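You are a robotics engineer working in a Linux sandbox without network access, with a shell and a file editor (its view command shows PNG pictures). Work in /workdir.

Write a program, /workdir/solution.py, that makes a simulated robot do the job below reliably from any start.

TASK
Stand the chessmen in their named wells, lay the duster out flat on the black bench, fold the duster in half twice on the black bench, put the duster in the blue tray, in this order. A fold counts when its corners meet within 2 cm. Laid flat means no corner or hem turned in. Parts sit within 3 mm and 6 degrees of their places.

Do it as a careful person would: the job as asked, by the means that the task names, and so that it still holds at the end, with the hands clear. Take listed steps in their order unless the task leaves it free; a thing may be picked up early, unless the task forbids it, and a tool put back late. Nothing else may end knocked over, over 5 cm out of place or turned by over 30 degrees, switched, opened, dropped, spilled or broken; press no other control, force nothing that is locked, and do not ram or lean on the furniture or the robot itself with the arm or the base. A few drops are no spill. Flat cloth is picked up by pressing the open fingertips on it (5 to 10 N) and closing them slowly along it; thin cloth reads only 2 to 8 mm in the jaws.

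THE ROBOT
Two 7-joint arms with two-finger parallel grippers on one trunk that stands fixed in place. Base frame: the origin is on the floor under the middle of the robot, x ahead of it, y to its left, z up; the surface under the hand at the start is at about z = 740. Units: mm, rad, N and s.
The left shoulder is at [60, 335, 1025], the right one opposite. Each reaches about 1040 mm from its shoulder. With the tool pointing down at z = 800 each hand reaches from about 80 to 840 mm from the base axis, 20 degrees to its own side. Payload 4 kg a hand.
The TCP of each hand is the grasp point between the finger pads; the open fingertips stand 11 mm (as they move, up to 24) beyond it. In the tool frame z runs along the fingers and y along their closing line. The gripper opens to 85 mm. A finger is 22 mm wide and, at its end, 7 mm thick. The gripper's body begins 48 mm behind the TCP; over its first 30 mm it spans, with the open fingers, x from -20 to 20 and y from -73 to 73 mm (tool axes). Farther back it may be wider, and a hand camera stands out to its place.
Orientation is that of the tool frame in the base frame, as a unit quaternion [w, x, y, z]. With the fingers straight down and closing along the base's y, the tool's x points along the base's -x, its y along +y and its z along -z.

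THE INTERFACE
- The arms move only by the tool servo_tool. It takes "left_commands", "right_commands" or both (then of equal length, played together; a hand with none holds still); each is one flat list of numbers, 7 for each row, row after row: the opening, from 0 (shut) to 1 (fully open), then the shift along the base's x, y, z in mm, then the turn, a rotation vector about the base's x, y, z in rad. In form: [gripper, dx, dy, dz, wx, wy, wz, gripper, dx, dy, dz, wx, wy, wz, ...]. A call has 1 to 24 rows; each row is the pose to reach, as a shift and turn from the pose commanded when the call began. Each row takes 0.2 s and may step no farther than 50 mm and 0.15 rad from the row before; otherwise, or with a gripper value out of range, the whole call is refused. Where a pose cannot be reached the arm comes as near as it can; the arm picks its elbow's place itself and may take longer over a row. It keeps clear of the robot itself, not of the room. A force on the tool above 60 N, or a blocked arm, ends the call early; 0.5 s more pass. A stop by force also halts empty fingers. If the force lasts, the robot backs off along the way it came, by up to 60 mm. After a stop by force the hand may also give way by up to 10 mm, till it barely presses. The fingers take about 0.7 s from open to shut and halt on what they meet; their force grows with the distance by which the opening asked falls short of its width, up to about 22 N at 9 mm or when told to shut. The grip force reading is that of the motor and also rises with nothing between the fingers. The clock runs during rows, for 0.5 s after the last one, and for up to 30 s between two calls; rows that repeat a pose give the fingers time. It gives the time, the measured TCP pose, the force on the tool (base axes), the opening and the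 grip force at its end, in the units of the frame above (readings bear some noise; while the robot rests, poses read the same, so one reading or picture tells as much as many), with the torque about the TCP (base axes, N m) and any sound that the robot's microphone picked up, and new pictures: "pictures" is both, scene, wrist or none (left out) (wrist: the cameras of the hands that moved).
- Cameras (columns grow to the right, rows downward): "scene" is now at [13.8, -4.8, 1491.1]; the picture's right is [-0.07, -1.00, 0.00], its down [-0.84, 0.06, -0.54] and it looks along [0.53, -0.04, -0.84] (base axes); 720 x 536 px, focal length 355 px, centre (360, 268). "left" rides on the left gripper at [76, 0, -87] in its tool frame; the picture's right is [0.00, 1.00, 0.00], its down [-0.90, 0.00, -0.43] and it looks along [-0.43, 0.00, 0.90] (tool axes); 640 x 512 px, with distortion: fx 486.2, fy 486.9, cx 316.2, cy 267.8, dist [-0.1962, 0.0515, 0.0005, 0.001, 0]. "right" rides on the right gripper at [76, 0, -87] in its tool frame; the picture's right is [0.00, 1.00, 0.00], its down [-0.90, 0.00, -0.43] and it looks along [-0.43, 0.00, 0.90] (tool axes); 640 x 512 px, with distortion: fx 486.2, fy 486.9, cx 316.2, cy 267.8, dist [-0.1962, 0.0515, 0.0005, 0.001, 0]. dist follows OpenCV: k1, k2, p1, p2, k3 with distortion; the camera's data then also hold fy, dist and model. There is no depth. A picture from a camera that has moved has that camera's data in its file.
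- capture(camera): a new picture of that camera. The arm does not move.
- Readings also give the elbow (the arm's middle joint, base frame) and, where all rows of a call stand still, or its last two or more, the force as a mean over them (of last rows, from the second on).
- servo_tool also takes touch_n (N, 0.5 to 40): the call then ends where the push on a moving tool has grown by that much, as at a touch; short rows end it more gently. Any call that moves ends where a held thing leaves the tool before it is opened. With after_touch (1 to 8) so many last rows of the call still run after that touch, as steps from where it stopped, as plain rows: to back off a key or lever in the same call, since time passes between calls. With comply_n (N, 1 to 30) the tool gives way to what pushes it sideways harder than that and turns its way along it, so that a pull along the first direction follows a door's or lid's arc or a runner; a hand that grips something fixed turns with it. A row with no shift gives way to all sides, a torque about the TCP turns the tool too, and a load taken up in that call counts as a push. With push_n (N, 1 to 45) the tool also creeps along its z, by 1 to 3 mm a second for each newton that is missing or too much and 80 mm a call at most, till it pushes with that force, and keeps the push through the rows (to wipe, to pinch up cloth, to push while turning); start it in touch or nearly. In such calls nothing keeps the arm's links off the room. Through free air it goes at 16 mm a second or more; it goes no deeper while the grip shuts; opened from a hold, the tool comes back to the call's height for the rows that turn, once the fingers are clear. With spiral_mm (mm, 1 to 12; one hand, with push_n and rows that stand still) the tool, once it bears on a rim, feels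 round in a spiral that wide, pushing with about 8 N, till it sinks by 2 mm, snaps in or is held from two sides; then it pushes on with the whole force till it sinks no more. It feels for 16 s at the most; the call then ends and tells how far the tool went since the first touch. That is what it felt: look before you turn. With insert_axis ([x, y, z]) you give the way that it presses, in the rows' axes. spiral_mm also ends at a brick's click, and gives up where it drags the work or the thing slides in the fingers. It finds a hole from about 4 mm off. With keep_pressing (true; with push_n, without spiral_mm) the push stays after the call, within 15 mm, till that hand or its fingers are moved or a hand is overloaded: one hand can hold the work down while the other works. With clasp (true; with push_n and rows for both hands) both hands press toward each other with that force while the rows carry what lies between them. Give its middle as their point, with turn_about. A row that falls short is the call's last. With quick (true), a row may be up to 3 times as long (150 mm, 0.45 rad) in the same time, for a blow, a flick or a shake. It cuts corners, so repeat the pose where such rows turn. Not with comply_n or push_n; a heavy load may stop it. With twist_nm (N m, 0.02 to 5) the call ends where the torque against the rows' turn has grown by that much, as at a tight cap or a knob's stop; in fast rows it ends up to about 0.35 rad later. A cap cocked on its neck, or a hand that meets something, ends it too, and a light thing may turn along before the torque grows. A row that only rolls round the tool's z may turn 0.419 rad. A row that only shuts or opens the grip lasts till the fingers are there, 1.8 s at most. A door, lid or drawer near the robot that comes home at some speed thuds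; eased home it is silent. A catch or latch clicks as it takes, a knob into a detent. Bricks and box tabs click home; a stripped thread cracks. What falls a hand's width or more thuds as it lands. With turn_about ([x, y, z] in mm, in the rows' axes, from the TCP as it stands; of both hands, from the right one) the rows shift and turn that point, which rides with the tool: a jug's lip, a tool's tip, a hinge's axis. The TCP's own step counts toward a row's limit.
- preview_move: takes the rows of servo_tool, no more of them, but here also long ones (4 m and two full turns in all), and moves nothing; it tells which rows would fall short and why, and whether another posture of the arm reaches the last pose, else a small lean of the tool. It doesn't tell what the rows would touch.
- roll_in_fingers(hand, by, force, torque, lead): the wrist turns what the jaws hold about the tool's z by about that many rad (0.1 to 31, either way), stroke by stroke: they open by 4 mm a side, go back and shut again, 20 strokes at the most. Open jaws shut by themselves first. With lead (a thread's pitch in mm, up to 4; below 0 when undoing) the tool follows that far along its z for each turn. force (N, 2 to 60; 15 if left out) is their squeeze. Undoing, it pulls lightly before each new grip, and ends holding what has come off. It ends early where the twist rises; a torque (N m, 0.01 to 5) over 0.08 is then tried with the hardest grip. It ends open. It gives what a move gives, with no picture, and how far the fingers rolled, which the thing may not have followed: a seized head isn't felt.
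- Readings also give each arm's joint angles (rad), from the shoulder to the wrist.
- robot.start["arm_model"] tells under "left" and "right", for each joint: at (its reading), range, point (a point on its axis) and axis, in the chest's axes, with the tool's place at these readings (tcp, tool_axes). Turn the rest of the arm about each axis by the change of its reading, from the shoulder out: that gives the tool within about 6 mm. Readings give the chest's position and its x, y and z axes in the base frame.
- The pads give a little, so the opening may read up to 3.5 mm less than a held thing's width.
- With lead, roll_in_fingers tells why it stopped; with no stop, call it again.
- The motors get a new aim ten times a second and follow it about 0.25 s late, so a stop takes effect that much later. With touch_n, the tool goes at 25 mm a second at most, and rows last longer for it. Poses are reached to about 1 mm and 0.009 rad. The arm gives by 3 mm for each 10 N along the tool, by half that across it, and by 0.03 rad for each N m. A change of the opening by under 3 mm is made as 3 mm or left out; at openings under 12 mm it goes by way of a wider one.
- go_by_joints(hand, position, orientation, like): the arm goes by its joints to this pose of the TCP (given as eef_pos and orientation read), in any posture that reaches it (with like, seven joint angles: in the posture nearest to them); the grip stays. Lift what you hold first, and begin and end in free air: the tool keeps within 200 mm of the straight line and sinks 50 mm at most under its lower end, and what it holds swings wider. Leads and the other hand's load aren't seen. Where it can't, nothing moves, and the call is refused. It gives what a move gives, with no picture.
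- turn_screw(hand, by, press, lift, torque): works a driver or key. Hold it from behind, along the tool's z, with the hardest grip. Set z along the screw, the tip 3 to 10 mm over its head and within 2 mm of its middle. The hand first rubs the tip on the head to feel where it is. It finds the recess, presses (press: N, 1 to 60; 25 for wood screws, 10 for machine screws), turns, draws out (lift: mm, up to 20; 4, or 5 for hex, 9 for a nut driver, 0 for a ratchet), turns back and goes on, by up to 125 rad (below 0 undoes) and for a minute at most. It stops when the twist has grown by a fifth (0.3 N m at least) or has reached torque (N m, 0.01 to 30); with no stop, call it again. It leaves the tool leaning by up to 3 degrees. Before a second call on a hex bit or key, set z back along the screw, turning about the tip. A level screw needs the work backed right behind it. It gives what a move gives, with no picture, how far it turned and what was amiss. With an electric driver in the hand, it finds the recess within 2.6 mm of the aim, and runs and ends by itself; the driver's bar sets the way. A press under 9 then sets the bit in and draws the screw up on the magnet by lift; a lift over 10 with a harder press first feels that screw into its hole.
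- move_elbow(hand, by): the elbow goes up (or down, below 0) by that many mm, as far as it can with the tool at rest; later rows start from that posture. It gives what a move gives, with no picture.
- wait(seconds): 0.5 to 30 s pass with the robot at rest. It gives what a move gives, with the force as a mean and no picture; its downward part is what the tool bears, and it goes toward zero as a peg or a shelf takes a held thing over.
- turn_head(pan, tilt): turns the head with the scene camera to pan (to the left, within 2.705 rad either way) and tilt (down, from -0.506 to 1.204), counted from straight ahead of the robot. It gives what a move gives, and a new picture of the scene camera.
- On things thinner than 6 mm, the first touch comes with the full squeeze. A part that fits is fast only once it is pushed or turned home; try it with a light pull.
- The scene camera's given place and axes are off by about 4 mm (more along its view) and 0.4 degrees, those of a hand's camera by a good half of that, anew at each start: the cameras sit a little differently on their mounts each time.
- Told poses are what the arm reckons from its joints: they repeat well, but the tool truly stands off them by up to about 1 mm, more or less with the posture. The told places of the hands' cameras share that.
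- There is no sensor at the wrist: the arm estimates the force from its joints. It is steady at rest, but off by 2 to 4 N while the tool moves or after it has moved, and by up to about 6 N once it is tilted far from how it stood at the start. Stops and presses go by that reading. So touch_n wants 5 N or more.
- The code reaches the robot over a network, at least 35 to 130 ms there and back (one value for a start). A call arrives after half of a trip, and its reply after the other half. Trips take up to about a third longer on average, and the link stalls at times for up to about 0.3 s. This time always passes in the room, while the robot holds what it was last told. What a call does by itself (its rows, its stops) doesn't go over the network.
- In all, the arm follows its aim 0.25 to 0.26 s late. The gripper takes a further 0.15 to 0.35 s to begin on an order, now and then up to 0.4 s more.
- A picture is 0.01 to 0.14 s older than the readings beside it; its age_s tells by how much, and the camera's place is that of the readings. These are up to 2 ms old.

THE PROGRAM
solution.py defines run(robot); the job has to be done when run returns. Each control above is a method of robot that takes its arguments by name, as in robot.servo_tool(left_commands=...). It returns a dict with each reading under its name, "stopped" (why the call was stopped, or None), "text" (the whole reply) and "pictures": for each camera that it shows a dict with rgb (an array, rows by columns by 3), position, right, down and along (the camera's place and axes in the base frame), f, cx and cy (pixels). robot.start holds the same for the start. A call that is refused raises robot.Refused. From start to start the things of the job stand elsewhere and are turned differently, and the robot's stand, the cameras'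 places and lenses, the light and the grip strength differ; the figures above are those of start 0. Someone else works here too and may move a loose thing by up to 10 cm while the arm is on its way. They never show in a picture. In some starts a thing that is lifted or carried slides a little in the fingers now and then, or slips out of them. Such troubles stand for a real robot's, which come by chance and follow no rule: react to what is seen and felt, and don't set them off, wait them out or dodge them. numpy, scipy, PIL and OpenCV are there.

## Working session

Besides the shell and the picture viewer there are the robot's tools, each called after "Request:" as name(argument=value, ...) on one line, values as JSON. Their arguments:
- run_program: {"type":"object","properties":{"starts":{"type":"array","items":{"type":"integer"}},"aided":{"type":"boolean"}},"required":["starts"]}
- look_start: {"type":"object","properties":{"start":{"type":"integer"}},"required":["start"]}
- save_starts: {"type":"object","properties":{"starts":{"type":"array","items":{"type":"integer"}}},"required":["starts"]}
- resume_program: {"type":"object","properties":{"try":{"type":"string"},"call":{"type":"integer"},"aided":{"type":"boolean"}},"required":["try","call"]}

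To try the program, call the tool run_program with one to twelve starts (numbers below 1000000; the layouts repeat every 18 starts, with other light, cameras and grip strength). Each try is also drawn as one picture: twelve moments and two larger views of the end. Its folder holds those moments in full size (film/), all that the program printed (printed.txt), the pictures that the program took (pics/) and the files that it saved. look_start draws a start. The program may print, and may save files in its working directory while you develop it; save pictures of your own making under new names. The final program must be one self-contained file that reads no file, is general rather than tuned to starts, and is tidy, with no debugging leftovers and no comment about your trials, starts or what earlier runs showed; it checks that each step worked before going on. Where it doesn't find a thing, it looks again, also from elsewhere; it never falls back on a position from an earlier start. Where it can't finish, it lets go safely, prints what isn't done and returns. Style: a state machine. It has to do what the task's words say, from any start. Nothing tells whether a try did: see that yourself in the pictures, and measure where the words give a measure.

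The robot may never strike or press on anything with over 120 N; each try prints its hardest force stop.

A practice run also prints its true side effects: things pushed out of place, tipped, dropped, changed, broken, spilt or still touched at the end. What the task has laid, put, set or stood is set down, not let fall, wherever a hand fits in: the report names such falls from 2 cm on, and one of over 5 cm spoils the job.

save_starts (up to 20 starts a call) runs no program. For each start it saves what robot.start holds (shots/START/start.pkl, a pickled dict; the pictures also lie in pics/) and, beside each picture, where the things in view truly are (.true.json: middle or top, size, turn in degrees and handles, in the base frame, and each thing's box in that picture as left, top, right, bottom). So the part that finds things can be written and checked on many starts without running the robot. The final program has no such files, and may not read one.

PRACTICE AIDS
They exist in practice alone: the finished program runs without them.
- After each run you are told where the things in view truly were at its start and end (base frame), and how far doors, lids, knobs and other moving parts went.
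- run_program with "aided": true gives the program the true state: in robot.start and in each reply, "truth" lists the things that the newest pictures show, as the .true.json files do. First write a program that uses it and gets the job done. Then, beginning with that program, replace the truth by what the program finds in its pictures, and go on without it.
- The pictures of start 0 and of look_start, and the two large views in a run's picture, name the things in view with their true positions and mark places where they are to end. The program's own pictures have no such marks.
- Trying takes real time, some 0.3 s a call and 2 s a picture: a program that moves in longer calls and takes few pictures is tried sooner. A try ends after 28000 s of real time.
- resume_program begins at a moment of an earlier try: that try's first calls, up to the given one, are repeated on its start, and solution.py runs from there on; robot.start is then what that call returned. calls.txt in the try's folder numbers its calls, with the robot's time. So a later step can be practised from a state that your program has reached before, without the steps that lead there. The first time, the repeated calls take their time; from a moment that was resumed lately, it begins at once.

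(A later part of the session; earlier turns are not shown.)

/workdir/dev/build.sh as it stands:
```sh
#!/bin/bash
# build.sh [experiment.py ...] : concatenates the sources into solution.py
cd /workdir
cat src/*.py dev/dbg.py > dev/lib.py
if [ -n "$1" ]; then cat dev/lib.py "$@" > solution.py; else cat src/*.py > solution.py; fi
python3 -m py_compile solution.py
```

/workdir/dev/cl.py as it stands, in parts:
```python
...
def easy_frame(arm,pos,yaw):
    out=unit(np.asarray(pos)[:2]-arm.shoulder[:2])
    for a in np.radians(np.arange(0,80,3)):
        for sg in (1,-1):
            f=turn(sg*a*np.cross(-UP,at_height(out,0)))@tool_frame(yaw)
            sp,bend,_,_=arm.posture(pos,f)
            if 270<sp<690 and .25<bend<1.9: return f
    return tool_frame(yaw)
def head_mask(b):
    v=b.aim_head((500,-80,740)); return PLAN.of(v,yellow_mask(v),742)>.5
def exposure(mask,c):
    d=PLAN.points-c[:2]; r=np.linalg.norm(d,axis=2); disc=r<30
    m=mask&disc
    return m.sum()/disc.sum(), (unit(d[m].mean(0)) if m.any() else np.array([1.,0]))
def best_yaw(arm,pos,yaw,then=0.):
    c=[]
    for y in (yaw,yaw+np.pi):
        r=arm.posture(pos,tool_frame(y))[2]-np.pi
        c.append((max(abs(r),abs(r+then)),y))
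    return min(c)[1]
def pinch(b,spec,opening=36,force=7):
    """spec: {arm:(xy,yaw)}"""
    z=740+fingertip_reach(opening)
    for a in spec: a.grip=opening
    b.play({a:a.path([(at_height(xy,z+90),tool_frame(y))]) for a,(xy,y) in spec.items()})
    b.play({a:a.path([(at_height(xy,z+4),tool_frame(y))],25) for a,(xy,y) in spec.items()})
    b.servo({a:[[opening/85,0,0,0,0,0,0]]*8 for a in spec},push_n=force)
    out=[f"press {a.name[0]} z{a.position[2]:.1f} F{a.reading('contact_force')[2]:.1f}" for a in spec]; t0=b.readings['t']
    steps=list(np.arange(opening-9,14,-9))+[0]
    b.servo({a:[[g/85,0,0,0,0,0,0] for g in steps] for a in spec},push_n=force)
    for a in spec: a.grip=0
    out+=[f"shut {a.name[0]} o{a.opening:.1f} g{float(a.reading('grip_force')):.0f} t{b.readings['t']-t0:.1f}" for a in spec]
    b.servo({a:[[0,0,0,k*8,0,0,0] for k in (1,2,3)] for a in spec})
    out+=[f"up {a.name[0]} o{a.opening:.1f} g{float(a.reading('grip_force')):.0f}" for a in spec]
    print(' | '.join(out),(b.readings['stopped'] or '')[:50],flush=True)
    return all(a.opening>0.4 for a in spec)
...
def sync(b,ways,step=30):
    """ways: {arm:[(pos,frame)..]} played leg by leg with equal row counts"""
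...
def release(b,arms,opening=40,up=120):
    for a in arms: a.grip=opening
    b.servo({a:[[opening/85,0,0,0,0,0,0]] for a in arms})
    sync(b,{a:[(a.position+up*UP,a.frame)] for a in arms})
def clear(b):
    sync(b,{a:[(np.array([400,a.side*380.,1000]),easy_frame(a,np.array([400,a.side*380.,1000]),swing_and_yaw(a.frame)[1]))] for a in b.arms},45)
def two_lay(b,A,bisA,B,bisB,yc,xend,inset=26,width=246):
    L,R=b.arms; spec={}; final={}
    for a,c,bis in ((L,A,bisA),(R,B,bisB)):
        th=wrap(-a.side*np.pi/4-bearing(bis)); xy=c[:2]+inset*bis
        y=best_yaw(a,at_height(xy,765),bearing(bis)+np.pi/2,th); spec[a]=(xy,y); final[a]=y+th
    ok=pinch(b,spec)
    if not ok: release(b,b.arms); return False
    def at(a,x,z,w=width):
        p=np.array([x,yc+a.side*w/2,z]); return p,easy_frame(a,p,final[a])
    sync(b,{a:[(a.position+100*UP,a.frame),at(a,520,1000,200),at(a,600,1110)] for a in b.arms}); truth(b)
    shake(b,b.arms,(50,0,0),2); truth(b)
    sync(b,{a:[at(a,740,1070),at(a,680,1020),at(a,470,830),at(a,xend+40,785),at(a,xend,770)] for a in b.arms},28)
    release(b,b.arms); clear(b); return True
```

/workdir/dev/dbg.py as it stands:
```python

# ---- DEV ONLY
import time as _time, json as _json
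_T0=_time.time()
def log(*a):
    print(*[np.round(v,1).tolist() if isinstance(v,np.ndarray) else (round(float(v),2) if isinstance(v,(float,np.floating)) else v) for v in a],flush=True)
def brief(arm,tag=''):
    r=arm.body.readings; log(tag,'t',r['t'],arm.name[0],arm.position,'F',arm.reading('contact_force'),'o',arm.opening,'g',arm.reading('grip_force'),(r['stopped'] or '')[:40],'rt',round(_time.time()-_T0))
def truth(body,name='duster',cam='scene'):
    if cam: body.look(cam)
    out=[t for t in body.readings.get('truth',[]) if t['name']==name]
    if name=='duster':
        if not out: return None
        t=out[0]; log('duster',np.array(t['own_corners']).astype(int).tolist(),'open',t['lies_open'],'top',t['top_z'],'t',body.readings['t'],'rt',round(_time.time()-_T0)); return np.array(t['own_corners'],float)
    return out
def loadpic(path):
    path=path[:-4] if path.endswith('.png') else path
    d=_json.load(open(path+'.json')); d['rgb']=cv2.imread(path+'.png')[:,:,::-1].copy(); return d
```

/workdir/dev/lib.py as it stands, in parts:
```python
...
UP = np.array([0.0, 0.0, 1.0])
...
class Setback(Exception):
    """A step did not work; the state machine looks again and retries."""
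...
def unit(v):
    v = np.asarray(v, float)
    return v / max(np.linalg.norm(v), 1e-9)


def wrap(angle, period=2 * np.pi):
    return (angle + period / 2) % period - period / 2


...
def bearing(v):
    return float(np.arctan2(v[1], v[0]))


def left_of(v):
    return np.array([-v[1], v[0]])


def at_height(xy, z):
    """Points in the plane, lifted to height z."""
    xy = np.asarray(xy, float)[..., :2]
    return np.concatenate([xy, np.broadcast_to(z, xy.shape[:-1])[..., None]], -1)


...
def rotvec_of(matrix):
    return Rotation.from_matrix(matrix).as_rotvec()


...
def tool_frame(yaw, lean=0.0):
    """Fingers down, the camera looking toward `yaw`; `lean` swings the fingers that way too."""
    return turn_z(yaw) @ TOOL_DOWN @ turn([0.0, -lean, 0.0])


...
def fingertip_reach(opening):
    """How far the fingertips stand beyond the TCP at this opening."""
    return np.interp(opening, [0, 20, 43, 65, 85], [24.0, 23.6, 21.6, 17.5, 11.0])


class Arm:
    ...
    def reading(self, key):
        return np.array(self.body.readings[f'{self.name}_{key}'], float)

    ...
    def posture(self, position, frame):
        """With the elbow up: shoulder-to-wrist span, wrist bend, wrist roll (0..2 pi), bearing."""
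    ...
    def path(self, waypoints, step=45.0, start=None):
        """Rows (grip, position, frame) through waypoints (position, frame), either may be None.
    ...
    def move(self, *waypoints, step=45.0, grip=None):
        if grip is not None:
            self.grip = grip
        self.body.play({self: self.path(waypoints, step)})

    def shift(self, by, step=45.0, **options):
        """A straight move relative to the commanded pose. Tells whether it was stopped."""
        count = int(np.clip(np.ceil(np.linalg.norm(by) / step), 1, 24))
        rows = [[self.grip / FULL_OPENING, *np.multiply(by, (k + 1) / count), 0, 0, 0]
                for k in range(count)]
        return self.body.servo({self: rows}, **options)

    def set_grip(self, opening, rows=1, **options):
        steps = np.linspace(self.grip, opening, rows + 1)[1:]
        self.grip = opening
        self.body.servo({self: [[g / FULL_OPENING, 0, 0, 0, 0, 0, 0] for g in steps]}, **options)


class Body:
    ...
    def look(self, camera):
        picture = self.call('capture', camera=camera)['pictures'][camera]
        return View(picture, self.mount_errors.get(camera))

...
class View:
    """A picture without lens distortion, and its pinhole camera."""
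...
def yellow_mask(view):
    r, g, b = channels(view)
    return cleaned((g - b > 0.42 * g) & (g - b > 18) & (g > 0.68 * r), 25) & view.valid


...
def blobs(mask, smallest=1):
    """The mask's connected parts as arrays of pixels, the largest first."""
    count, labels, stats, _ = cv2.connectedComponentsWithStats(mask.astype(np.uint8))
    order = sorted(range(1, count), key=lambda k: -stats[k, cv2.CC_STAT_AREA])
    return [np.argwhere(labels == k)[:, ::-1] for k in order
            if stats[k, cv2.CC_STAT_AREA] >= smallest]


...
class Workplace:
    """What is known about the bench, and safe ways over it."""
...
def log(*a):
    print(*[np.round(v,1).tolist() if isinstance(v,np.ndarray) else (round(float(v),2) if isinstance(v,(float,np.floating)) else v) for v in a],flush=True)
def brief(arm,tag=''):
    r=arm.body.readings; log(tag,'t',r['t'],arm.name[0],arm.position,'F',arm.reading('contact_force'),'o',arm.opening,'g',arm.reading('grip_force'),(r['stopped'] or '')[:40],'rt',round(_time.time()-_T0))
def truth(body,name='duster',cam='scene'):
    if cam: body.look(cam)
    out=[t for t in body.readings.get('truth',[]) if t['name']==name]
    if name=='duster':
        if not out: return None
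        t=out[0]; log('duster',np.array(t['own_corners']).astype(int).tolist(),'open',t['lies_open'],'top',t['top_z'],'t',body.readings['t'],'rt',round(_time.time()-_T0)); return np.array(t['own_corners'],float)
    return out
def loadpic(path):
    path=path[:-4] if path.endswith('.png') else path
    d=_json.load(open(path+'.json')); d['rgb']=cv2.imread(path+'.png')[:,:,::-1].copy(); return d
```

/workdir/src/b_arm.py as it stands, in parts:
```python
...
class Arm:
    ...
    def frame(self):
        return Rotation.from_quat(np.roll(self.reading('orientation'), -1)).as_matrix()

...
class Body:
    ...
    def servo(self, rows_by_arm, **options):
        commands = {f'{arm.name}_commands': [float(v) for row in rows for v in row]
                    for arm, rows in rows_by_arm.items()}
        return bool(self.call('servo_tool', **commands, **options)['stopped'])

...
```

View /workdir/pics/m.png

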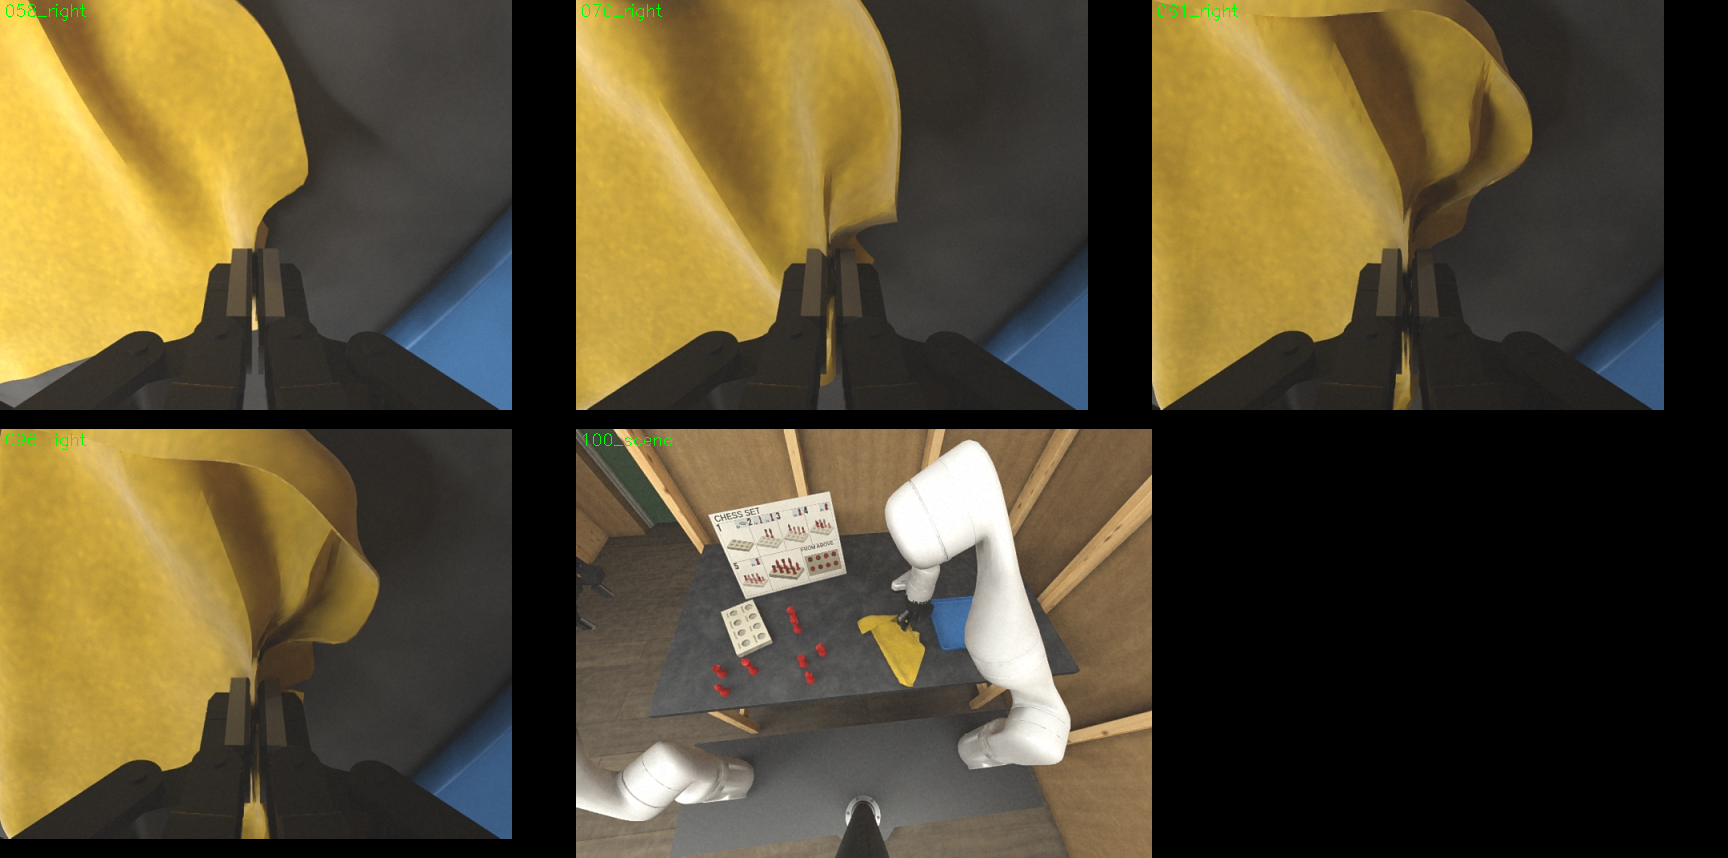

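Request:
resume_program(try="008_start7", call=37, aided=true)

```text
start 7: the program crashed; ended at 128 s after 16 calls; force stops 0; side effects: none; picture: runs/013_start7/film.png
truly, at the start (base frame, mm): cream show stand middle [552.0, 364.0, 752.0], turned -156.0 degrees; red bishop middle [311.0, 402.0, 771.0], turned 77.0 degrees; red queen middle [526.0, 179.0, 779.0], turned 151.0 degrees; red king middle [375.0, 319.0, 786.0], turned 57.0 degrees; red bishop middle [324.0, 131.0, 771.0], turned 97.0 degrees; red rook middle [376.0, 421.0, 766.0], turned 127.0 degrees; red knight middle [421.0, 92.0, 769.0], turned 98.0 degrees; red knight middle [590.0, 197.0, 769.0], turned 94.0 degrees; red rook middle [385.0, 155.0, 766.0], turned 93.0 degrees; duster middle [537.0, -66.0, 763.0], its own corners [[577.0, -82.0, 747.0], [545.0, -154.0, 741.0], [491.0, -85.0, 741.0], [558.0, 34.0, 741.0]], 19% lying open; black bench top [660.0, -70.0, 740.0], turned -90.0 degrees; tray top [490.0, -430.0, 744.0], turned -90.0 degrees; leaflet middle [839.0, 207.0, 873.0], turned -76.0 degrees
truly, at the end (base frame, mm): cream show stand middle [552.0, 364.0, 752.0], turned -156.0 degrees; red bishop middle [311.0, 402.0, 771.0], turned 77.0 degrees; red queen middle [526.0, 179.0, 779.0], turned 151.0 degrees; red king middle [375.0, 319.0, 786.0], turned 57.0 degrees; red bishop middle [324.0, 131.0, 771.0], turned 97.0 degrees; red rook middle [376.0, 421.0, 766.0], turned 127.0 degrees; red knight middle [421.0, 92.0, 769.0], turned 98.0 degrees; red knight middle [590.0, 197.0, 769.0], turned 94.0 degrees; red rook middle [385.0, 155.0, 766.0], turned 93.0 degrees; duster middle [477.0, -133.0, 746.0], its own corners [[500.0, -240.0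, 741.0], [373.0, -248.0, 754.0], [385.0, -9.0, 741.0], [635.0, -20.0, 741.0]], 71% lying open; black bench top [660.0, -70.0, 740.0], turned -90.0 degrees; tray top [490.0, -430.0, 744.0], turned -90.0 degrees; blue tray middle [490.0, -430.0, 751.0], turned -90.0 degrees
duster [[237, -133, 754], [478, -268, 741], [459, -9, 741], [441, -185, 741]] open 0.51 top 775.0 t 88.9 rt 1
press l z764.4 F6.4 | press r z764.0 F6.9 | shut l o1.7 g21 t6.6 | shut r o2.4 g7 t6.6 | up l o1.7 g21 | up r o2.0 g7 
duster [[533, -250, 849], [595, -252, 1077], [620, 1, 1087], [598, -13, 850]] open 0.15 top 1098.0 t 114.3 rt 43
duster [[513, -250, 851], [596, -253, 1077], [620, 0, 1087], [567, 4, 856]] open 0.22 top 1098.0 t 118.4 rt 52
Traceback (most recent call last):
  File "solution.py", line 1327, in run
    two_lay(b,C[2],bis[2],C[1],bis[1],-130,370)
    ~~~~~~~^^^^^^^^^^^^^^^^^^^^^^^^^^^^^^^^^^^^
  File "solution.py", line 1321, in two_lay
    release(b,b.arms); clear(b); return True
    ~~~~~~~^^^^^^^^^^
  File "solution.py", line 1306, in release
    sync(b,{a:[(a.position+up*UP,a.frame)] for a in arms})
    ~~~~^^^^^^^^^^^^^^^^^^^^^^^^^^^^^^^^^^^^^^^^^^^^^^^^^^
  File "solution.py", line 1302, in sync
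    b.play(paths)
    ~~~~~~^^^^^^^
  File "solution.py", line 221, in play
    raise Setback(f'the {arm.name} hand did not arrive: {why}')
<run_path>.Setback: the left hand did not arrive: out of reach
```

View /workdir/runs/013_start7/film.png

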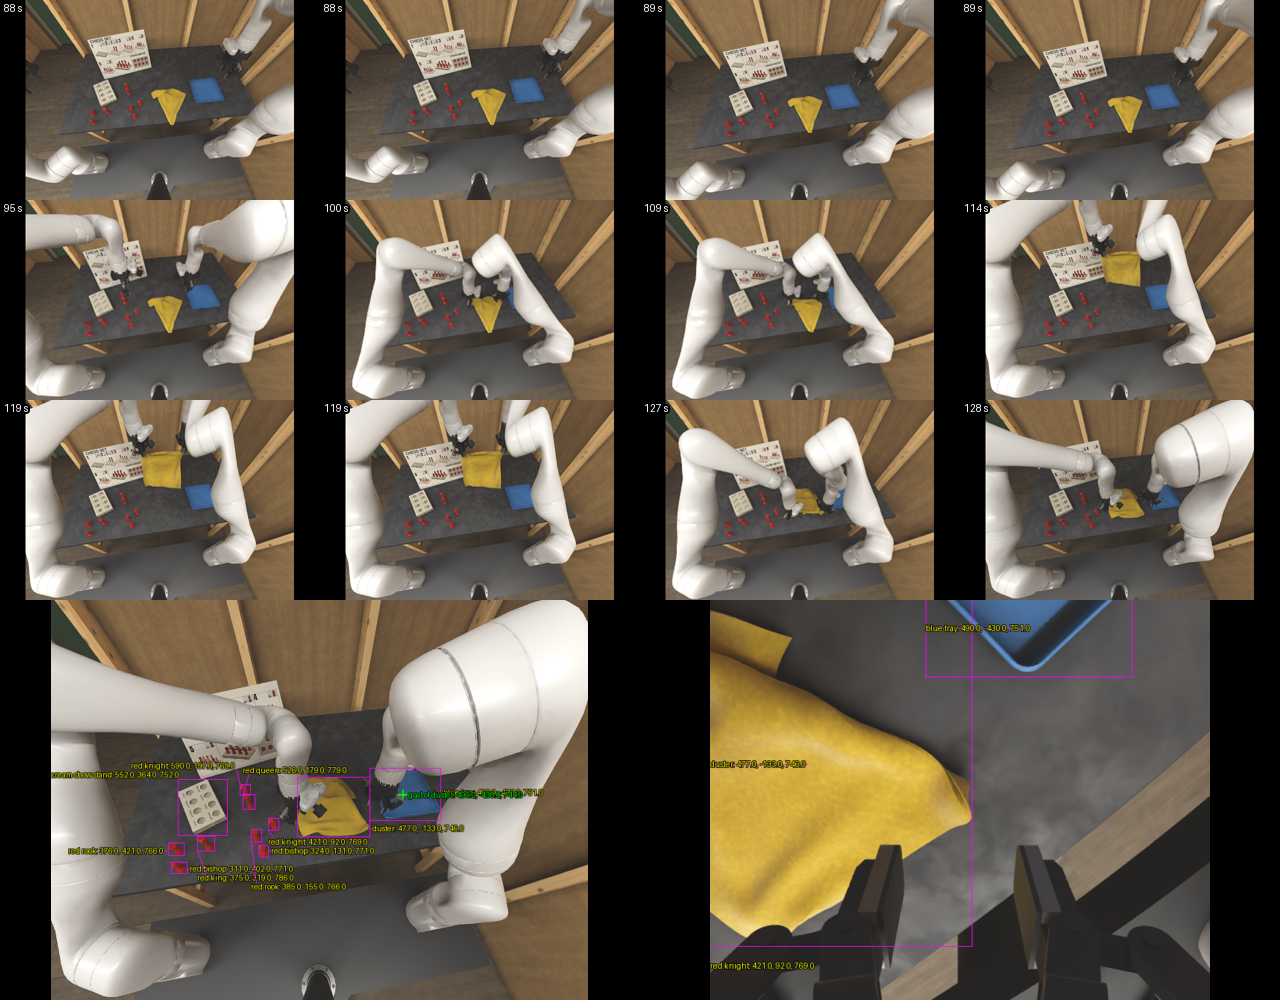

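```bash
cd /workdir && tail -16 runs/013_start7/calls.txt | tr '\n' ';'; ls runs/013_start7 runs/013_start7/film
```

```text
38 88.9 s turn_head;39 92.8 s servo_tool;40 95.2 s servo_tool;41 98.7 s servo_tool;42 100.3 s servo_tool;43 102.5 s servo_tool;44 109.1 s servo_tool;45 110.3 s servo_tool;46 114.3 s servo_tool;47 114.4 s capture;48 118.4 s servo_tool;49 118.5 s capture;50 123.2 s servo_tool;51 124.8 s servo_tool;52 127.0 s servo_tool;53 128.4 s servo_tool;runs/013_start7:
calls.txt
film
film.png
log.txt
pics
printed.txt
solution.py

runs/013_start7/film:
00_88s.png
01_88s.png
02_89s.png
03_89s.png
04_95s.png
05_100s.png
06_109s.png
07_114s.png
08_119s.png
09_119s.png
10_127s.png
11_128s.png
```

```bash
cd /workdir && python3 - <<'E'
s=open('dev/cl.py').read()
i=s.index('def two_lay')
s=s[:i]+'''def two_lay(b,A,bisA,B,bisB,yc,xmid,inset=24,width=240,opening=32):
    L,R=b.arms; spec={}; final={}; hang={}
    n=-left_of(unit(A[:2]-B[:2])); sides={L:np.sign(bisA@n),R:np.sign(bisB@n)}
    d=1 if sides[L]+sides[R]>=0 else -1   # body ends on the d*x side
    for a,c,bis in ((L,A,bisA),(R,B,bisB)):
        goal=bearing([sides[a],-a.side*.6]); th=wrap(goal-bearing(bis)); xy=c[:2]+inset*bis
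        y=best_yaw(a,at_height(xy,765),bearing(bis)+np.pi/2,th); spec[a]=(xy,y); final[a]=y+th
    log('sides',sides[L],sides[R])
    ok=pinch(b,spec,opening)
    if not ok: release(b,b.arms); return False
    def at(a,s,z,w=width):
        p=np.array([xmid+d*(s-120),yc+a.side*w/2,z]); return p,easy_frame(a,p,final[a])
    sync(b,{a:[(a.position+100*UP,a.frame),at(a,150,1000,200),at(a,300,1060)] for a in b.arms}); truth(b)
    sync(b,{a:[at(a,370,1020),at(a,260,955),at(a,70,800),at(a,0,768)] for a in b.arms},28)
    release(b,b.arms); clear(b); return True
def joints(b):
    for a in b.arms: log(a.name,a.position,a.reading('joint angles'),a.posture(a.position,a.frame)[:3],b.readings['text'][:0])
'''
open('dev/cl.py','w').write(s)
E
cat > dev/e.py <<'E'
def run(robot):
    job=Workplace(robot); b=job.body; L,R=b.arms
    joints(b); print(robot.start['text'][:300])
    for a in b.arms: a.shift(100*UP); print(b.readings['text'][:200])
    clear(b)
    m=head_mask(b); C=truth(b,cam=None)
    bis=[exposure(m,c)[1] for c in C]
    two_lay(b,C[3],bis[3],C[2],bis[2],-130,480) if 0 else two_lay(b,C[2],bis[2],C[3],bis[3],-130,480)
    m=head_mask(b); C=truth(b,cam=None)
E
dev/build.sh dev/cl.py dev/e.py
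```

```text
(no output)
```

Request:
resume_program(try="013_start7", call=53, aided=true)

```text
start 7: the program crashed; ended at 152 s after 12 calls; force stops 0; side effects: none; picture: runs/014_start7/film.png
truly, at the start (base frame, mm): cream show stand middle [552.0, 364.0, 752.0], turned -156.0 degrees; red bishop middle [311.0, 402.0, 771.0], turned 77.0 degrees; red queen middle [526.0, 179.0, 779.0], turned 151.0 degrees; red king middle [375.0, 319.0, 786.0], turned 57.0 degrees; red bishop middle [324.0, 131.0, 771.0], turned 97.0 degrees; red rook middle [376.0, 421.0, 766.0], turned 127.0 degrees; red knight middle [421.0, 92.0, 769.0], turned 98.0 degrees; red knight middle [590.0, 197.0, 769.0], turned 94.0 degrees; red rook middle [385.0, 155.0, 766.0], turned 93.0 degrees; duster middle [537.0, -66.0, 763.0], its own corners [[577.0, -82.0, 747.0], [545.0, -154.0, 741.0], [491.0, -85.0, 741.0], [558.0, 34.0, 741.0]], 19% lying open; black bench top [660.0, -70.0, 740.0], turned -90.0 degrees; tray top [490.0, -430.0, 744.0], turned -90.0 degrees; leaflet middle [839.0, 207.0, 873.0], turned -76.0 degrees
truly, at the end (base frame, mm): cream show stand middle [552.0, 364.0, 752.0], turned -156.0 degrees; red bishop middle [311.0, 402.0, 771.0], turned 77.0 degrees; red queen middle [526.0, 179.0, 779.0], turned 151.0 degrees; red king middle [375.0, 319.0, 786.0], turned 57.0 degrees; red bishop middle [324.0, 131.0, 771.0], turned 97.0 degrees; red rook middle [376.0, 421.0, 766.0], turned 127.0 degrees; red knight middle [421.0, 92.0, 769.0], turned 98.0 degrees; red knight middle [590.0, 197.0, 769.0], turned 94.0 degrees; red rook middle [385.0, 155.0, 766.0], turned 93.0 degrees; duster middle [481.0, -129.0, 746.0],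 its own corners [[505.0, -241.0, 747.0], [374.0, -245.0, 755.0], [393.0, -9.0, 741.0], [637.0, -16.0, 741.0]], 72% lying open; black bench top [660.0, -70.0, 740.0], turned -90.0 degrees; leaflet middle [839.0, 207.0, 873.0], turned -76.0 degrees; blue tray middle [490.0, -430.0, 751.0], turned -90.0 degrees
left [370.6, -2.7, 889.5] [0.4, 0.6, -0.6, 1.7, 0.4, 1.0, 1.1] (np.float64(493.03312473044093), np.float64(0.92879335453078), np.float64(1.6339697656991885)) 
right [370.1, -255.4, 889.5] [1.2, 0.5, 1.3, 2.2, -0.6, 0.9, -0.3] (np.float64(364.60774342963686), np.float64(0.7385569477549558), np.float64(2.084601382624893)) 
t: 128.4
left_eef_pos: [370.6, -2.7, 889.5]
left_orientation: [0.002, -0.388, 0.922, 0.005]
left_contact_force: [0.2, -0.4, -0.9]
left_wrist_torque: [0.07, -0.06, -0.1]
left_opening: 39.4
left_grip_force: 0.1
left_joint angles: [0.414, 0.609, -0.628, 1.691, 0.422, 0.99, 1.148]
left_elbow: [279.9, 23
t: 129.6
left_eef_pos: [371.2, -3.1, 989.3]
left_orientation: [0.002, -0.388, 0.922, 0.004]
left_contact_force: [0.5, -0.3, -0.5]
left_wrist_torque: [-0.06, -0.14, 0.12]
left_opening: 39.4
left_grip_f
t: 130.8
left_eef_pos: [371.1, -3.3, 988.9]
left_orientation: [0.001, -0.388, 0.922, 0.006]
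left_contact_force: [0.6, -0.6, -0.4]
left_wrist_torque: [-0.08, -0.03, -0.01]
left_opening: 39.4
left_grip_
duster [[500, -240, 741], [373, -248, 754], [385, -9, 741], [635, -20, 741]] open 0.71 top 772.0 t 134.6 rt 71
sides -1.0 -1.0
press l z764.8 F7.2 | press r z764.5 F6.8 | shut l o0.0 g16 t3.0 | shut r o2.0 g21 t3.0 | up l o0.0 g16 | up r o2.0 g21 
Traceback (most recent call last):
  File "solution.py", line 1333, in run
    two_lay(b,C[3],bis[3],C[2],bis[2],-130,480) if 0 else two_lay(b,C[2],bis[2],C[3],bis[3],-130,480)
                                                          ~~~~~~~^^^^^^^^^^^^^^^^^^^^^^^^^^^^^^^^^^^^
  File "solution.py", line 1318, in two_lay
    if not ok: release(b,b.arms); return False
               ~~~~~~~^^^^^^^^^^
  File "solution.py", line 1306, in release
    sync(b,{a:[(a.position+up*UP,a.frame)] for a in arms})
    ~~~~^^^^^^^^^^^^^^^^^^^^^^^^^^^^^^^^^^^^^^^^^^^^^^^^^^
  File "solution.py", line 1302, in sync
    b.play(paths)
    ~~~~~~^^^^^^^
  File "solution.py", line 221, in play
    raise Setback(f'the {arm.name} hand did not arrive: {why}')
<run_path>.Setback: the left hand did not arrive: out of reach
```

```bash
cd /workdir && python3 - <<'E'
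s=open('dev/dbg.py').read()
s+='''def crop(path,size=90,out=450):
    v=View(loadpic(path)); bl=blobs(yellow_mask(v))
    if not bl: return cv2.resize(v.rgb,(out,out))
    c=((bl[0].min(0)+bl[0].max(0))/2).astype(int); size=max(size,int(np.ptp(bl[0],axis=0).max()/2+10))
    im=cv2.copyMakeBorder(v.rgb,500,500,500,500,cv2.BORDER_CONSTANT)[c[1]+500-size:c[1]+500+size,c[0]+500-size:c[0]+500+size]
    im=cv2.resize(im,(out,out),interpolation=cv2.INTER_CUBIC); p=path.split('/'); cv2.putText(im,p[-3][-7:]+' '+p[-1][:5],(3,14),0,.5,(0,255,0),1); return im
def sheet(ims,cols=4,out='pics/m.png'):
    ims=list(ims)
    while len(ims)%cols: ims.append(ims[0]*0)
    cv2.imwrite(out,np.vstack([np.hstack(ims[i:i+cols]) for i in range(0,len(ims),cols)])[:,:,::-1])
'''
open('dev/dbg.py','w').write(s)
E
cat > dev/crops.py <<'E'
import sys; sys.path.insert(0,'/workdir/dev')
from lib import *
sheet([crop(f,out=int(sys.argv[2])) for f in sys.argv[3:]],int(sys.argv[1]))
E
dev/build.sh; python3 dev/crops.py 3 500 runs/013_start7/pics/*scene.png runs/014_start7/pics/*scene.png; sed -n 1295,1303p runs/014_start7/solution.py; tail -12 runs/014_start7/calls.txt | tr '\n' ';'
```

```text
        n=1
        for a in arms:
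            p,f=ways[a][k]; n=max(n,np.linalg.norm(p-cur[a][0])/step,np.linalg.norm(rotvec_of(f@cur[a][1].T))/.13)
        n=int(np.ceil(n))
        for a in arms:
            p,f=ways[a][k]; p0,f0=cur[a]; rv=rotvec_of(f@f0.T)
            paths[a]+=[(a.grip,p0+(p-p0)*t/n,turn(rv*t/n)@f0) for t in range(1,n+1)]; cur[a]=(np.array(p,float),f)
    b.play(paths)
def release(b,arms,opening=40,up=120):
54 129.6 s servo_tool;55 130.8 s servo_tool;56 133.4 s servo_tool;57 134.6 s turn_head;58 139.5 s servo_tool;59 140.7 s servo_tool;60 142.3 s servo_tool;61 144.5 s servo_tool;62 147.5 s servo_tool;63 148.7 s servo_tool;64 150.1 s servo_tool;65 151.5 s servo_tool;
```

View /workdir/pics/m.png

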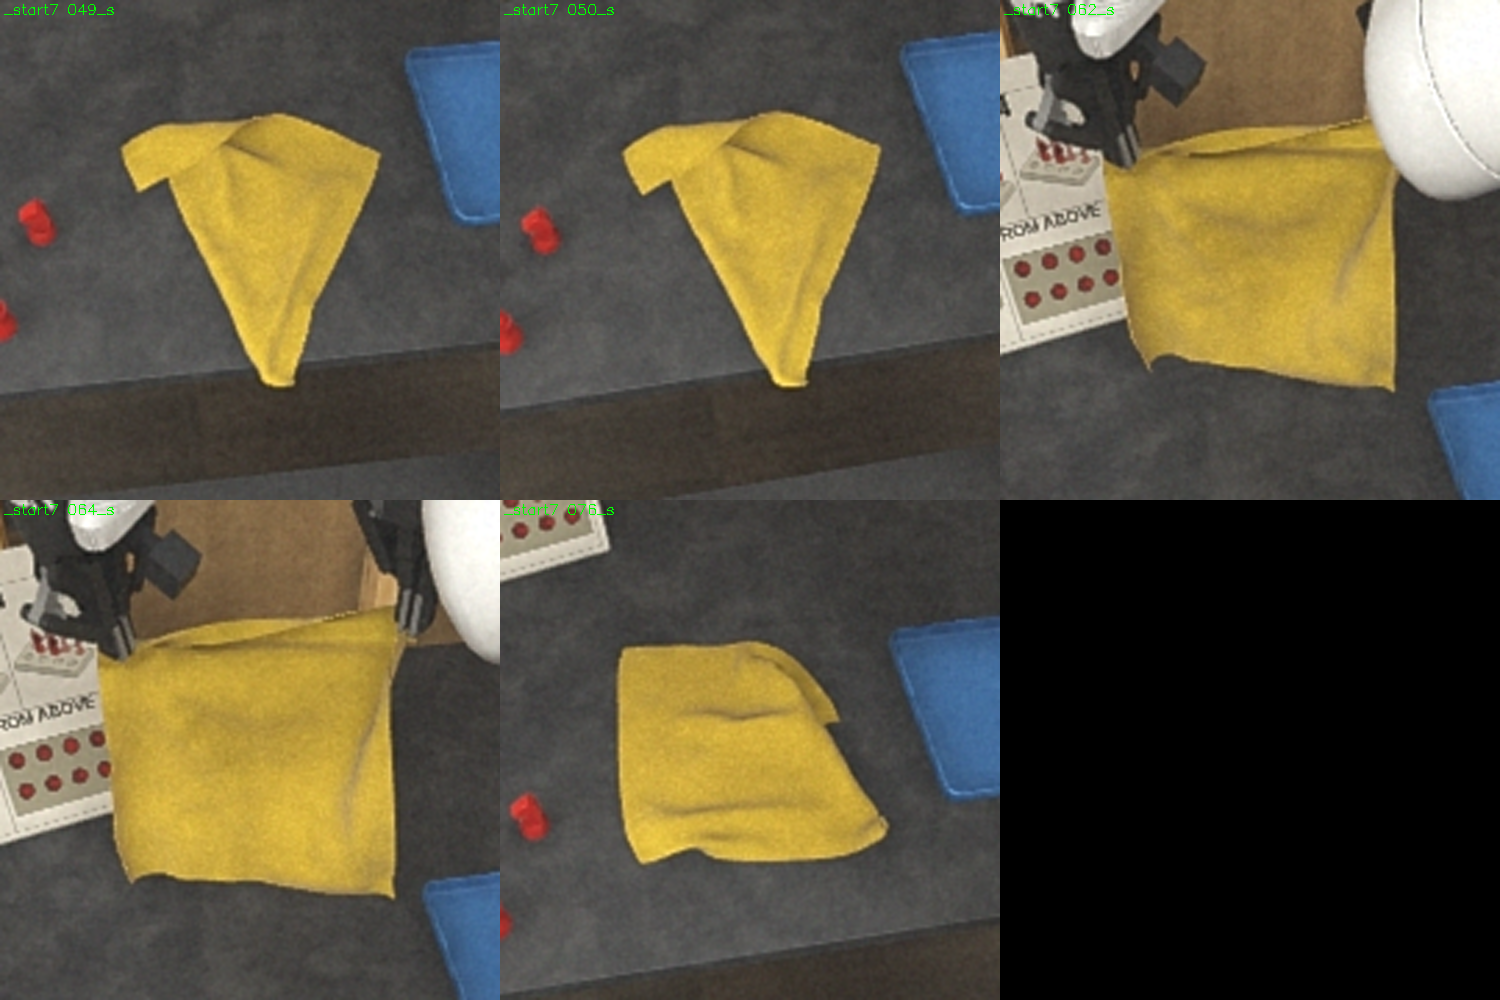

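```bash
cd /workdir && python3 - <<'E'
s=open('src/b_arm.py').read()
s=s.replace("""                    raise Setback(f'the {arm.name} hand did not arrive: {why}')""","""                    log('short',arm.name,arm.position,position,rotvec_of(frame @ arm.frame.T)*57,arm.reading('joint angles'),self.readings['text'][-200:]) #DBG
                    raise Setback(f'the {arm.name} hand did not arrive: {why}')""")
open('src/b_arm.py','w').write(s)
s=open('dev/cl.py').read()
s=s.replace("inset=24,width=240,opening=32","inset=30,width=236,opening=44")
s=s.replace("""    b.servo({a:[[opening/85,0,0,0,0,0,0]] for a in arms})
""","""    p={a:a.position for a in arms}
    b.servo({a:[[opening/85,0,0,0,0,0,0]] for a in arms}); log('rel',*[a.position-p[a] for a in arms],b.readings['stopped'])
""")
open('dev/cl.py','w').write(s)
E
cat > dev/e.py <<'E'
def run(robot):
    job=Workplace(robot); b=job.body; L,R=b.arms
    clear(b)
    m=head_mask(b); C=truth(b,cam=None)
    bis=[exposure(m,c)[1] for c in C]
    two_lay(b,C[3],bis[3],C[2],bis[2],-130,480)
    m=head_mask(b); C=truth(b,cam=None)
E
dev/build.sh dev/cl.py dev/e.py
```

```text
(no output)
```

Request:
resume_program(try="013_start7", call=53, aided=true)

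```text
start 7: the program ran to its end; ended at 151 s after 10 calls; force stops 0; side effects: none; picture: runs/015_start7/film.png
truly, at the start (base frame, mm): cream show stand middle [552.0, 364.0, 752.0], turned -156.0 degrees; red bishop middle [311.0, 402.0, 771.0], turned 77.0 degrees; red queen middle [526.0, 179.0, 779.0], turned 151.0 degrees; red king middle [375.0, 319.0, 786.0], turned 57.0 degrees; red bishop middle [324.0, 131.0, 771.0], turned 97.0 degrees; red rook middle [376.0, 421.0, 766.0], turned 127.0 degrees; red knight middle [421.0, 92.0, 769.0], turned 98.0 degrees; red knight middle [590.0, 197.0, 769.0], turned 94.0 degrees; red rook middle [385.0, 155.0, 766.0], turned 93.0 degrees; duster middle [537.0, -66.0, 763.0], its own corners [[577.0, -82.0, 747.0], [545.0, -154.0, 741.0], [491.0, -85.0, 741.0], [558.0, 34.0, 741.0]], 19% lying open; black bench top [660.0, -70.0, 740.0], turned -90.0 degrees; tray top [490.0, -430.0, 744.0], turned -90.0 degrees; leaflet middle [839.0, 207.0, 873.0], turned -76.0 degrees
truly, at the end (base frame, mm): cream show stand middle [552.0, 364.0, 752.0], turned -156.0 degrees; red bishop middle [311.0, 402.0, 771.0], turned 77.0 degrees; red queen middle [526.0, 179.0, 779.0], turned 151.0 degrees; red king middle [375.0, 319.0, 786.0], turned 57.0 degrees; red bishop middle [324.0, 131.0, 771.0], turned 97.0 degrees; red knight middle [421.0, 92.0, 769.0], turned 98.0 degrees; red knight middle [590.0, 197.0, 769.0], turned 94.0 degrees; red rook middle [385.0, 155.0, 766.0], turned 93.0 degrees; duster middle [491.0, -126.0, 746.0], its own corners [[515.0, -238.0, 748.0], [386.0, -241.0, 754.0], [401.0, -7.0, 741.0], [639.0, -17.0, 741.0]], 71% lying open; leaflet middle [839.0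, 207.0, 873.0], turned -76.0 degrees; blue tray middle [490.0, -430.0, 751.0], turned -90.0 degrees
duster [[500, -240, 741], [373, -248, 754], [385, -9, 741], [635, -20, 741]] open 0.71 top 772.0 t 132.1 rt 5
sides 1.0 1.0
press l z762.9 F6.3 | press r z763.2 F7.6 | shut l o2.4 g7 t7.2 | shut r o0.0 g0 t7.2 | up l o2.4 g8 | up r o0.0 g0 
rel [0.0, -0.1, -0.4] [0.0, 0.0, -0.1] None
duster [[515, -238, 748], [386, -241, 754], [401, -7, 741], [639, -17, 741]] open 0.71 top 771.0 t 151.3 rt 29
```

```bash
cd /workdir && python3 - <<'E'
s=open('dev/cl.py').read()
s=s.replace('def pinch(b,spec,opening=36,force=7):','def pinch(b,spec,opening=36,force=7,inward=None):')
s=s.replace("""    b.servo({a:[[g/85,0,0,0,0,0,0] for g in steps] for a in spec},push_n=force)
""","""    inward=inward or {a:np.zeros(2) for a in spec}
    b.servo({a:[[g/85,*(inward[a]*(opening-g)/2),0,0,0,0] for g in steps] for a in spec},push_n=force)
""")
s=s.replace("ok=pinch(b,spec,opening)","ok=pinch(b,spec,opening,inward={L:bisA,R:bisB})")
s=s.replace("inset=30,width=236,opening=44","inset=32,width=215,opening=40")
s=s.replace("at(a,370,1020),at(a,260,955),at(a,70,800),at(a,0,768)","at(a,400,1005),at(a,300,945),at(a,100,790),at(a,0,768)")
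open('dev/cl.py','w').write(s)
E
dev/build.sh dev/cl.py dev/e.py
```

```text
(no output)
```

Request:
resume_program(try="013_start7", call=53, aided=true)

```text
start 7: the program ran to its end; ended at 163 s after 16 calls; force stops 0; side effects: none; picture: runs/016_start7/film.png
truly, at the start (base frame, mm): cream show stand middle [552.0, 364.0, 752.0], turned -156.0 degrees; red bishop middle [311.0, 402.0, 771.0], turned 77.0 degrees; red queen middle [526.0, 179.0, 779.0], turned 151.0 degrees; red king middle [375.0, 319.0, 786.0], turned 57.0 degrees; red bishop middle [324.0, 131.0, 771.0], turned 97.0 degrees; red rook middle [376.0, 421.0, 766.0], turned 127.0 degrees; red knight middle [421.0, 92.0, 769.0], turned 98.0 degrees; red knight middle [590.0, 197.0, 769.0], turned 94.0 degrees; red rook middle [385.0, 155.0, 766.0], turned 93.0 degrees; duster middle [537.0, -66.0, 763.0], its own corners [[577.0, -82.0, 747.0], [545.0, -154.0, 741.0], [491.0, -85.0, 741.0], [558.0, 34.0, 741.0]], 19% lying open; black bench top [660.0, -70.0, 740.0], turned -90.0 degrees; tray top [490.0, -430.0, 744.0], turned -90.0 degrees; leaflet middle [839.0, 207.0, 873.0], turned -76.0 degrees
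truly, at the end (base frame, mm): cream show stand middle [552.0, 364.0, 752.0], turned -156.0 degrees; red bishop middle [311.0, 402.0, 771.0], turned 77.0 degrees; red queen middle [526.0, 179.0, 779.0], turned 151.0 degrees; red king middle [375.0, 319.0, 786.0], turned 57.0 degrees; red bishop middle [324.0, 131.0, 771.0], turned 97.0 degrees; red rook middle [376.0, 421.0, 766.0], turned 127.0 degrees; red knight middle [421.0, 92.0, 769.0], turned 98.0 degrees; red knight middle [590.0, 197.0, 769.0], turned 94.0 degrees; red rook middle [385.0, 155.0, 766.0], turned 93.0 degrees; duster middle [510.0, -50.0, 751.0], its own corners [[583.0, -35.0, 750.0], [594.0, -99.0, 741.0], [506.0, -43.0, 754.0], [344.0, -21.0, 741.0]], 49% lying open; black bench top [660.0, -70.0, 740.0], turned -90.0 degrees; tray top [490.0, -430.0, 744.0], turned -90.0 degrees; blue tray middle [490.0, -430.0, 751.0], turned -90.0 degrees
duster [[500, -240, 741], [373, -248, 754], [385, -9, 741], [635, -20, 741]] open 0.71 top 772.0 t 132.1 rt 4
sides 1.0 1.0
press l z763.6 F6.5 | press r z764.1 F6.6 | shut l o3.7 g4 t3.0 | shut r o1.4 g20 t3.0 | up l o2.4 g2 | up r o1.4 g21 
duster [[719, 12, 800], [624, -108, 741], [602, -10, 824], [665, -28, 1022]] open 0.16 top 1051.0 t 150.6 rt 34
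rel [0.4, 0.1, -0.2] [0.0, -0.1, -0.1] None
duster [[583, -35, 750], [594, -99, 741], [506, -43, 754], [344, -21, 741]] open 0.49 top 774.0 t 163.4 rt 53
```

```bash
cd /workdir && cat > dev/e.py <<'E'
def film(a,xy,yaw,opening,force,inward):
    b=a.body; z=740+fingertip_reach(opening); y=best_yaw(a,at_height(xy,765),yaw)
    a.move((at_height(xy,z+90),tool_frame(y)),grip=opening); a.move((at_height(xy,z+4),None),step=25)
    b.servo({a:[[opening/85,0,0,0,0,0,0]]*8},push_n=force); b.look(a.name); brief(a); last=opening
    for g in (opening*.75,opening*.5,12,0):
        b.servo({a:[[g/85,*(inward*(last-g)/2),0,0,0,0]]},push_n=force); b.look(a.name); brief(a); last=g
    a.grip=0; a.shift(30*UP,step=10); b.look(a.name); brief(a)
    a.shift(-25*UP,step=10); a.set_grip(40); a.shift(60*UP); b.look(a.name); a.shift(60*UP)
def run(robot):
    job=Workplace(robot); b=job.body; L,R=b.arms
    clear(b)
    m=head_mask(b); C=truth(b,cam=None)
    bis=[exposure(m,c)[1] for c in C]
    film(R,C[2][:2]+32*bis[2],bearing(bis[2])+np.pi/2,40,7,bis[2])
    C=truth(b)
    film(R,C[3][:2]+32*bis[3],bearing(bis[3])+np.pi/2,40,7,0*bis[3])
E
dev/build.sh dev/cl.py dev/e.py
```

```text
(no output)
```

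Request:
resume_program(try="013_start7", call=53, aided=true)

```text
start 7: the program ran to its end; ended at 175 s after 41 calls; force stops 0; side effects: none; picture: runs/017_start7/film.png
truly, at the start (base frame, mm): cream show stand middle [552.0, 364.0, 752.0], turned -156.0 degrees; red bishop middle [311.0, 402.0, 771.0], turned 77.0 degrees; red queen middle [526.0, 179.0, 779.0], turned 151.0 degrees; red king middle [375.0, 319.0, 786.0], turned 57.0 degrees; red bishop middle [324.0, 131.0, 771.0], turned 97.0 degrees; red rook middle [376.0, 421.0, 766.0], turned 127.0 degrees; red knight middle [421.0, 92.0, 769.0], turned 98.0 degrees; red knight middle [590.0, 197.0, 769.0], turned 94.0 degrees; red rook middle [385.0, 155.0, 766.0], turned 93.0 degrees; duster middle [537.0, -66.0, 763.0], its own corners [[577.0, -82.0, 747.0], [545.0, -154.0, 741.0], [491.0, -85.0, 741.0], [558.0, 34.0, 741.0]], 19% lying open; black bench top [660.0, -70.0, 740.0], turned -90.0 degrees; tray top [490.0, -430.0, 744.0], turned -90.0 degrees; leaflet middle [839.0, 207.0, 873.0], turned -76.0 degrees
truly, at the end (base frame, mm): cream show stand middle [552.0, 364.0, 752.0], turned -156.0 degrees; red bishop middle [311.0, 402.0, 771.0], turned 77.0 degrees; red queen middle [526.0, 179.0, 779.0], turned 151.0 degrees; red king middle [375.0, 319.0, 786.0], turned 57.0 degrees; red bishop middle [324.0, 131.0, 771.0], turned 97.0 degrees; red rook middle [376.0, 421.0, 766.0], turned 127.0 degrees; red knight middle [421.0, 92.0, 769.0], turned 98.0 degrees; red knight middle [590.0, 197.0, 769.0], turned 94.0 degrees; red rook middle [385.0, 155.0, 766.0], turned 93.0 degrees; duster middle [479.0, -127.0, 746.0], its own corners [[504.0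, -241.0, 749.0], [370.0, -239.0, 756.0], [420.0, -58.0, 741.0], [629.0, -21.0, 741.0]], 70% lying open; black bench top [660.0, -70.0, 740.0], turned -90.0 degrees; leaflet middle [839.0, 207.0, 873.0], turned -76.0 degrees; blue tray middle [490.0, -430.0, 751.0], turned -90.0 degrees
duster [[500, -240, 741], [373, -248, 754], [385, -9, 741], [635, -20, 741]] open 0.71 top 772.0 t 132.1 rt 4
 t 139.1 r [406.5, -32.7, 763.9] F [-0.6, -1.9, 6.7] o 40.5 g 0.8  rt 11
 t 140.5 r [409.9, -35.2, 765.0] F [-2.9, 1.0, 7.4] o 29.2 g 1.3  rt 13
 t 141.9 r [413.0, -39.2, 765.5] F [-2.1, 1.1, 7.8] o 19.7 g 1.6  rt 16
 t 143.4 r [417.0, -44.0, 765.7] F [-0.7, -1.8, 7.2] o 11.9 g 0.0  rt 19
 t 144.8 r [419.7, -46.9, 765.5] F [-1.4, 0.1, 7.3] o 1.7 g 21.2  rt 22
 t 146.2 r [419.7, -48.1, 793.1] F [1.1, -0.3, 0.8] o 1.7 g 20.9  rt 25
duster [[499, -240, 741], [369, -242, 756], [417, -61, 744], [624, -19, 741]] open 0.67 top 773.0 t 151.1 rt 33
 t 158.0 r [597.8, -37.1, 763.3] F [-1.7, -1.5, 6.6] o 40.1 g 0.7  rt 39
 t 159.4 r [597.8, -36.6, 764.4] F [-1.1, -0.7, 8.0] o 30.9 g 1.8  rt 42
 t 160.9 r [598.0, -36.5, 765.1] F [0.1, 0.3, 7.8] o 19.0 g 0.7  rt 45
 t 162.7 r [598.3, -36.6, 765.3] F [0.2, 0.7, 7.5] o 8.8 g 0.4  rt 49
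 t 168.5 r [598.0, -36.8, 765.1] F [-1.4, 1.1, 6.8] o 2.0 g 9.4  rt 64
 t 169.8 r [597.5, -37.7, 791.7] F [-1.6, 0.1, -1.7] o 2.0 g 9.3  rt 67
```

```bash
cd /workdir && cat > dev/tips.py <<'E'
import sys,cv2,numpy as np
ims=[cv2.imread(f)[190:470,150:490] for f in sys.argv[2:]]; c=int(sys.argv[1])
while len(ims)%c: ims.append(ims[0]*0)
o=np.vstack([np.hstack(ims[i:i+c]) for i in range(0,len(ims),c)]); s=min(1,1750/o.shape[1]); cv2.imwrite('/workdir/pics/m.png',cv2.resize(o,None,fx=s,fy=s,interpolation=cv2.INTER_AREA))
E
python3 dev/tips.py 5 $(ls runs/017_start7/pics/*right.png)
```

```text
(no output)
```

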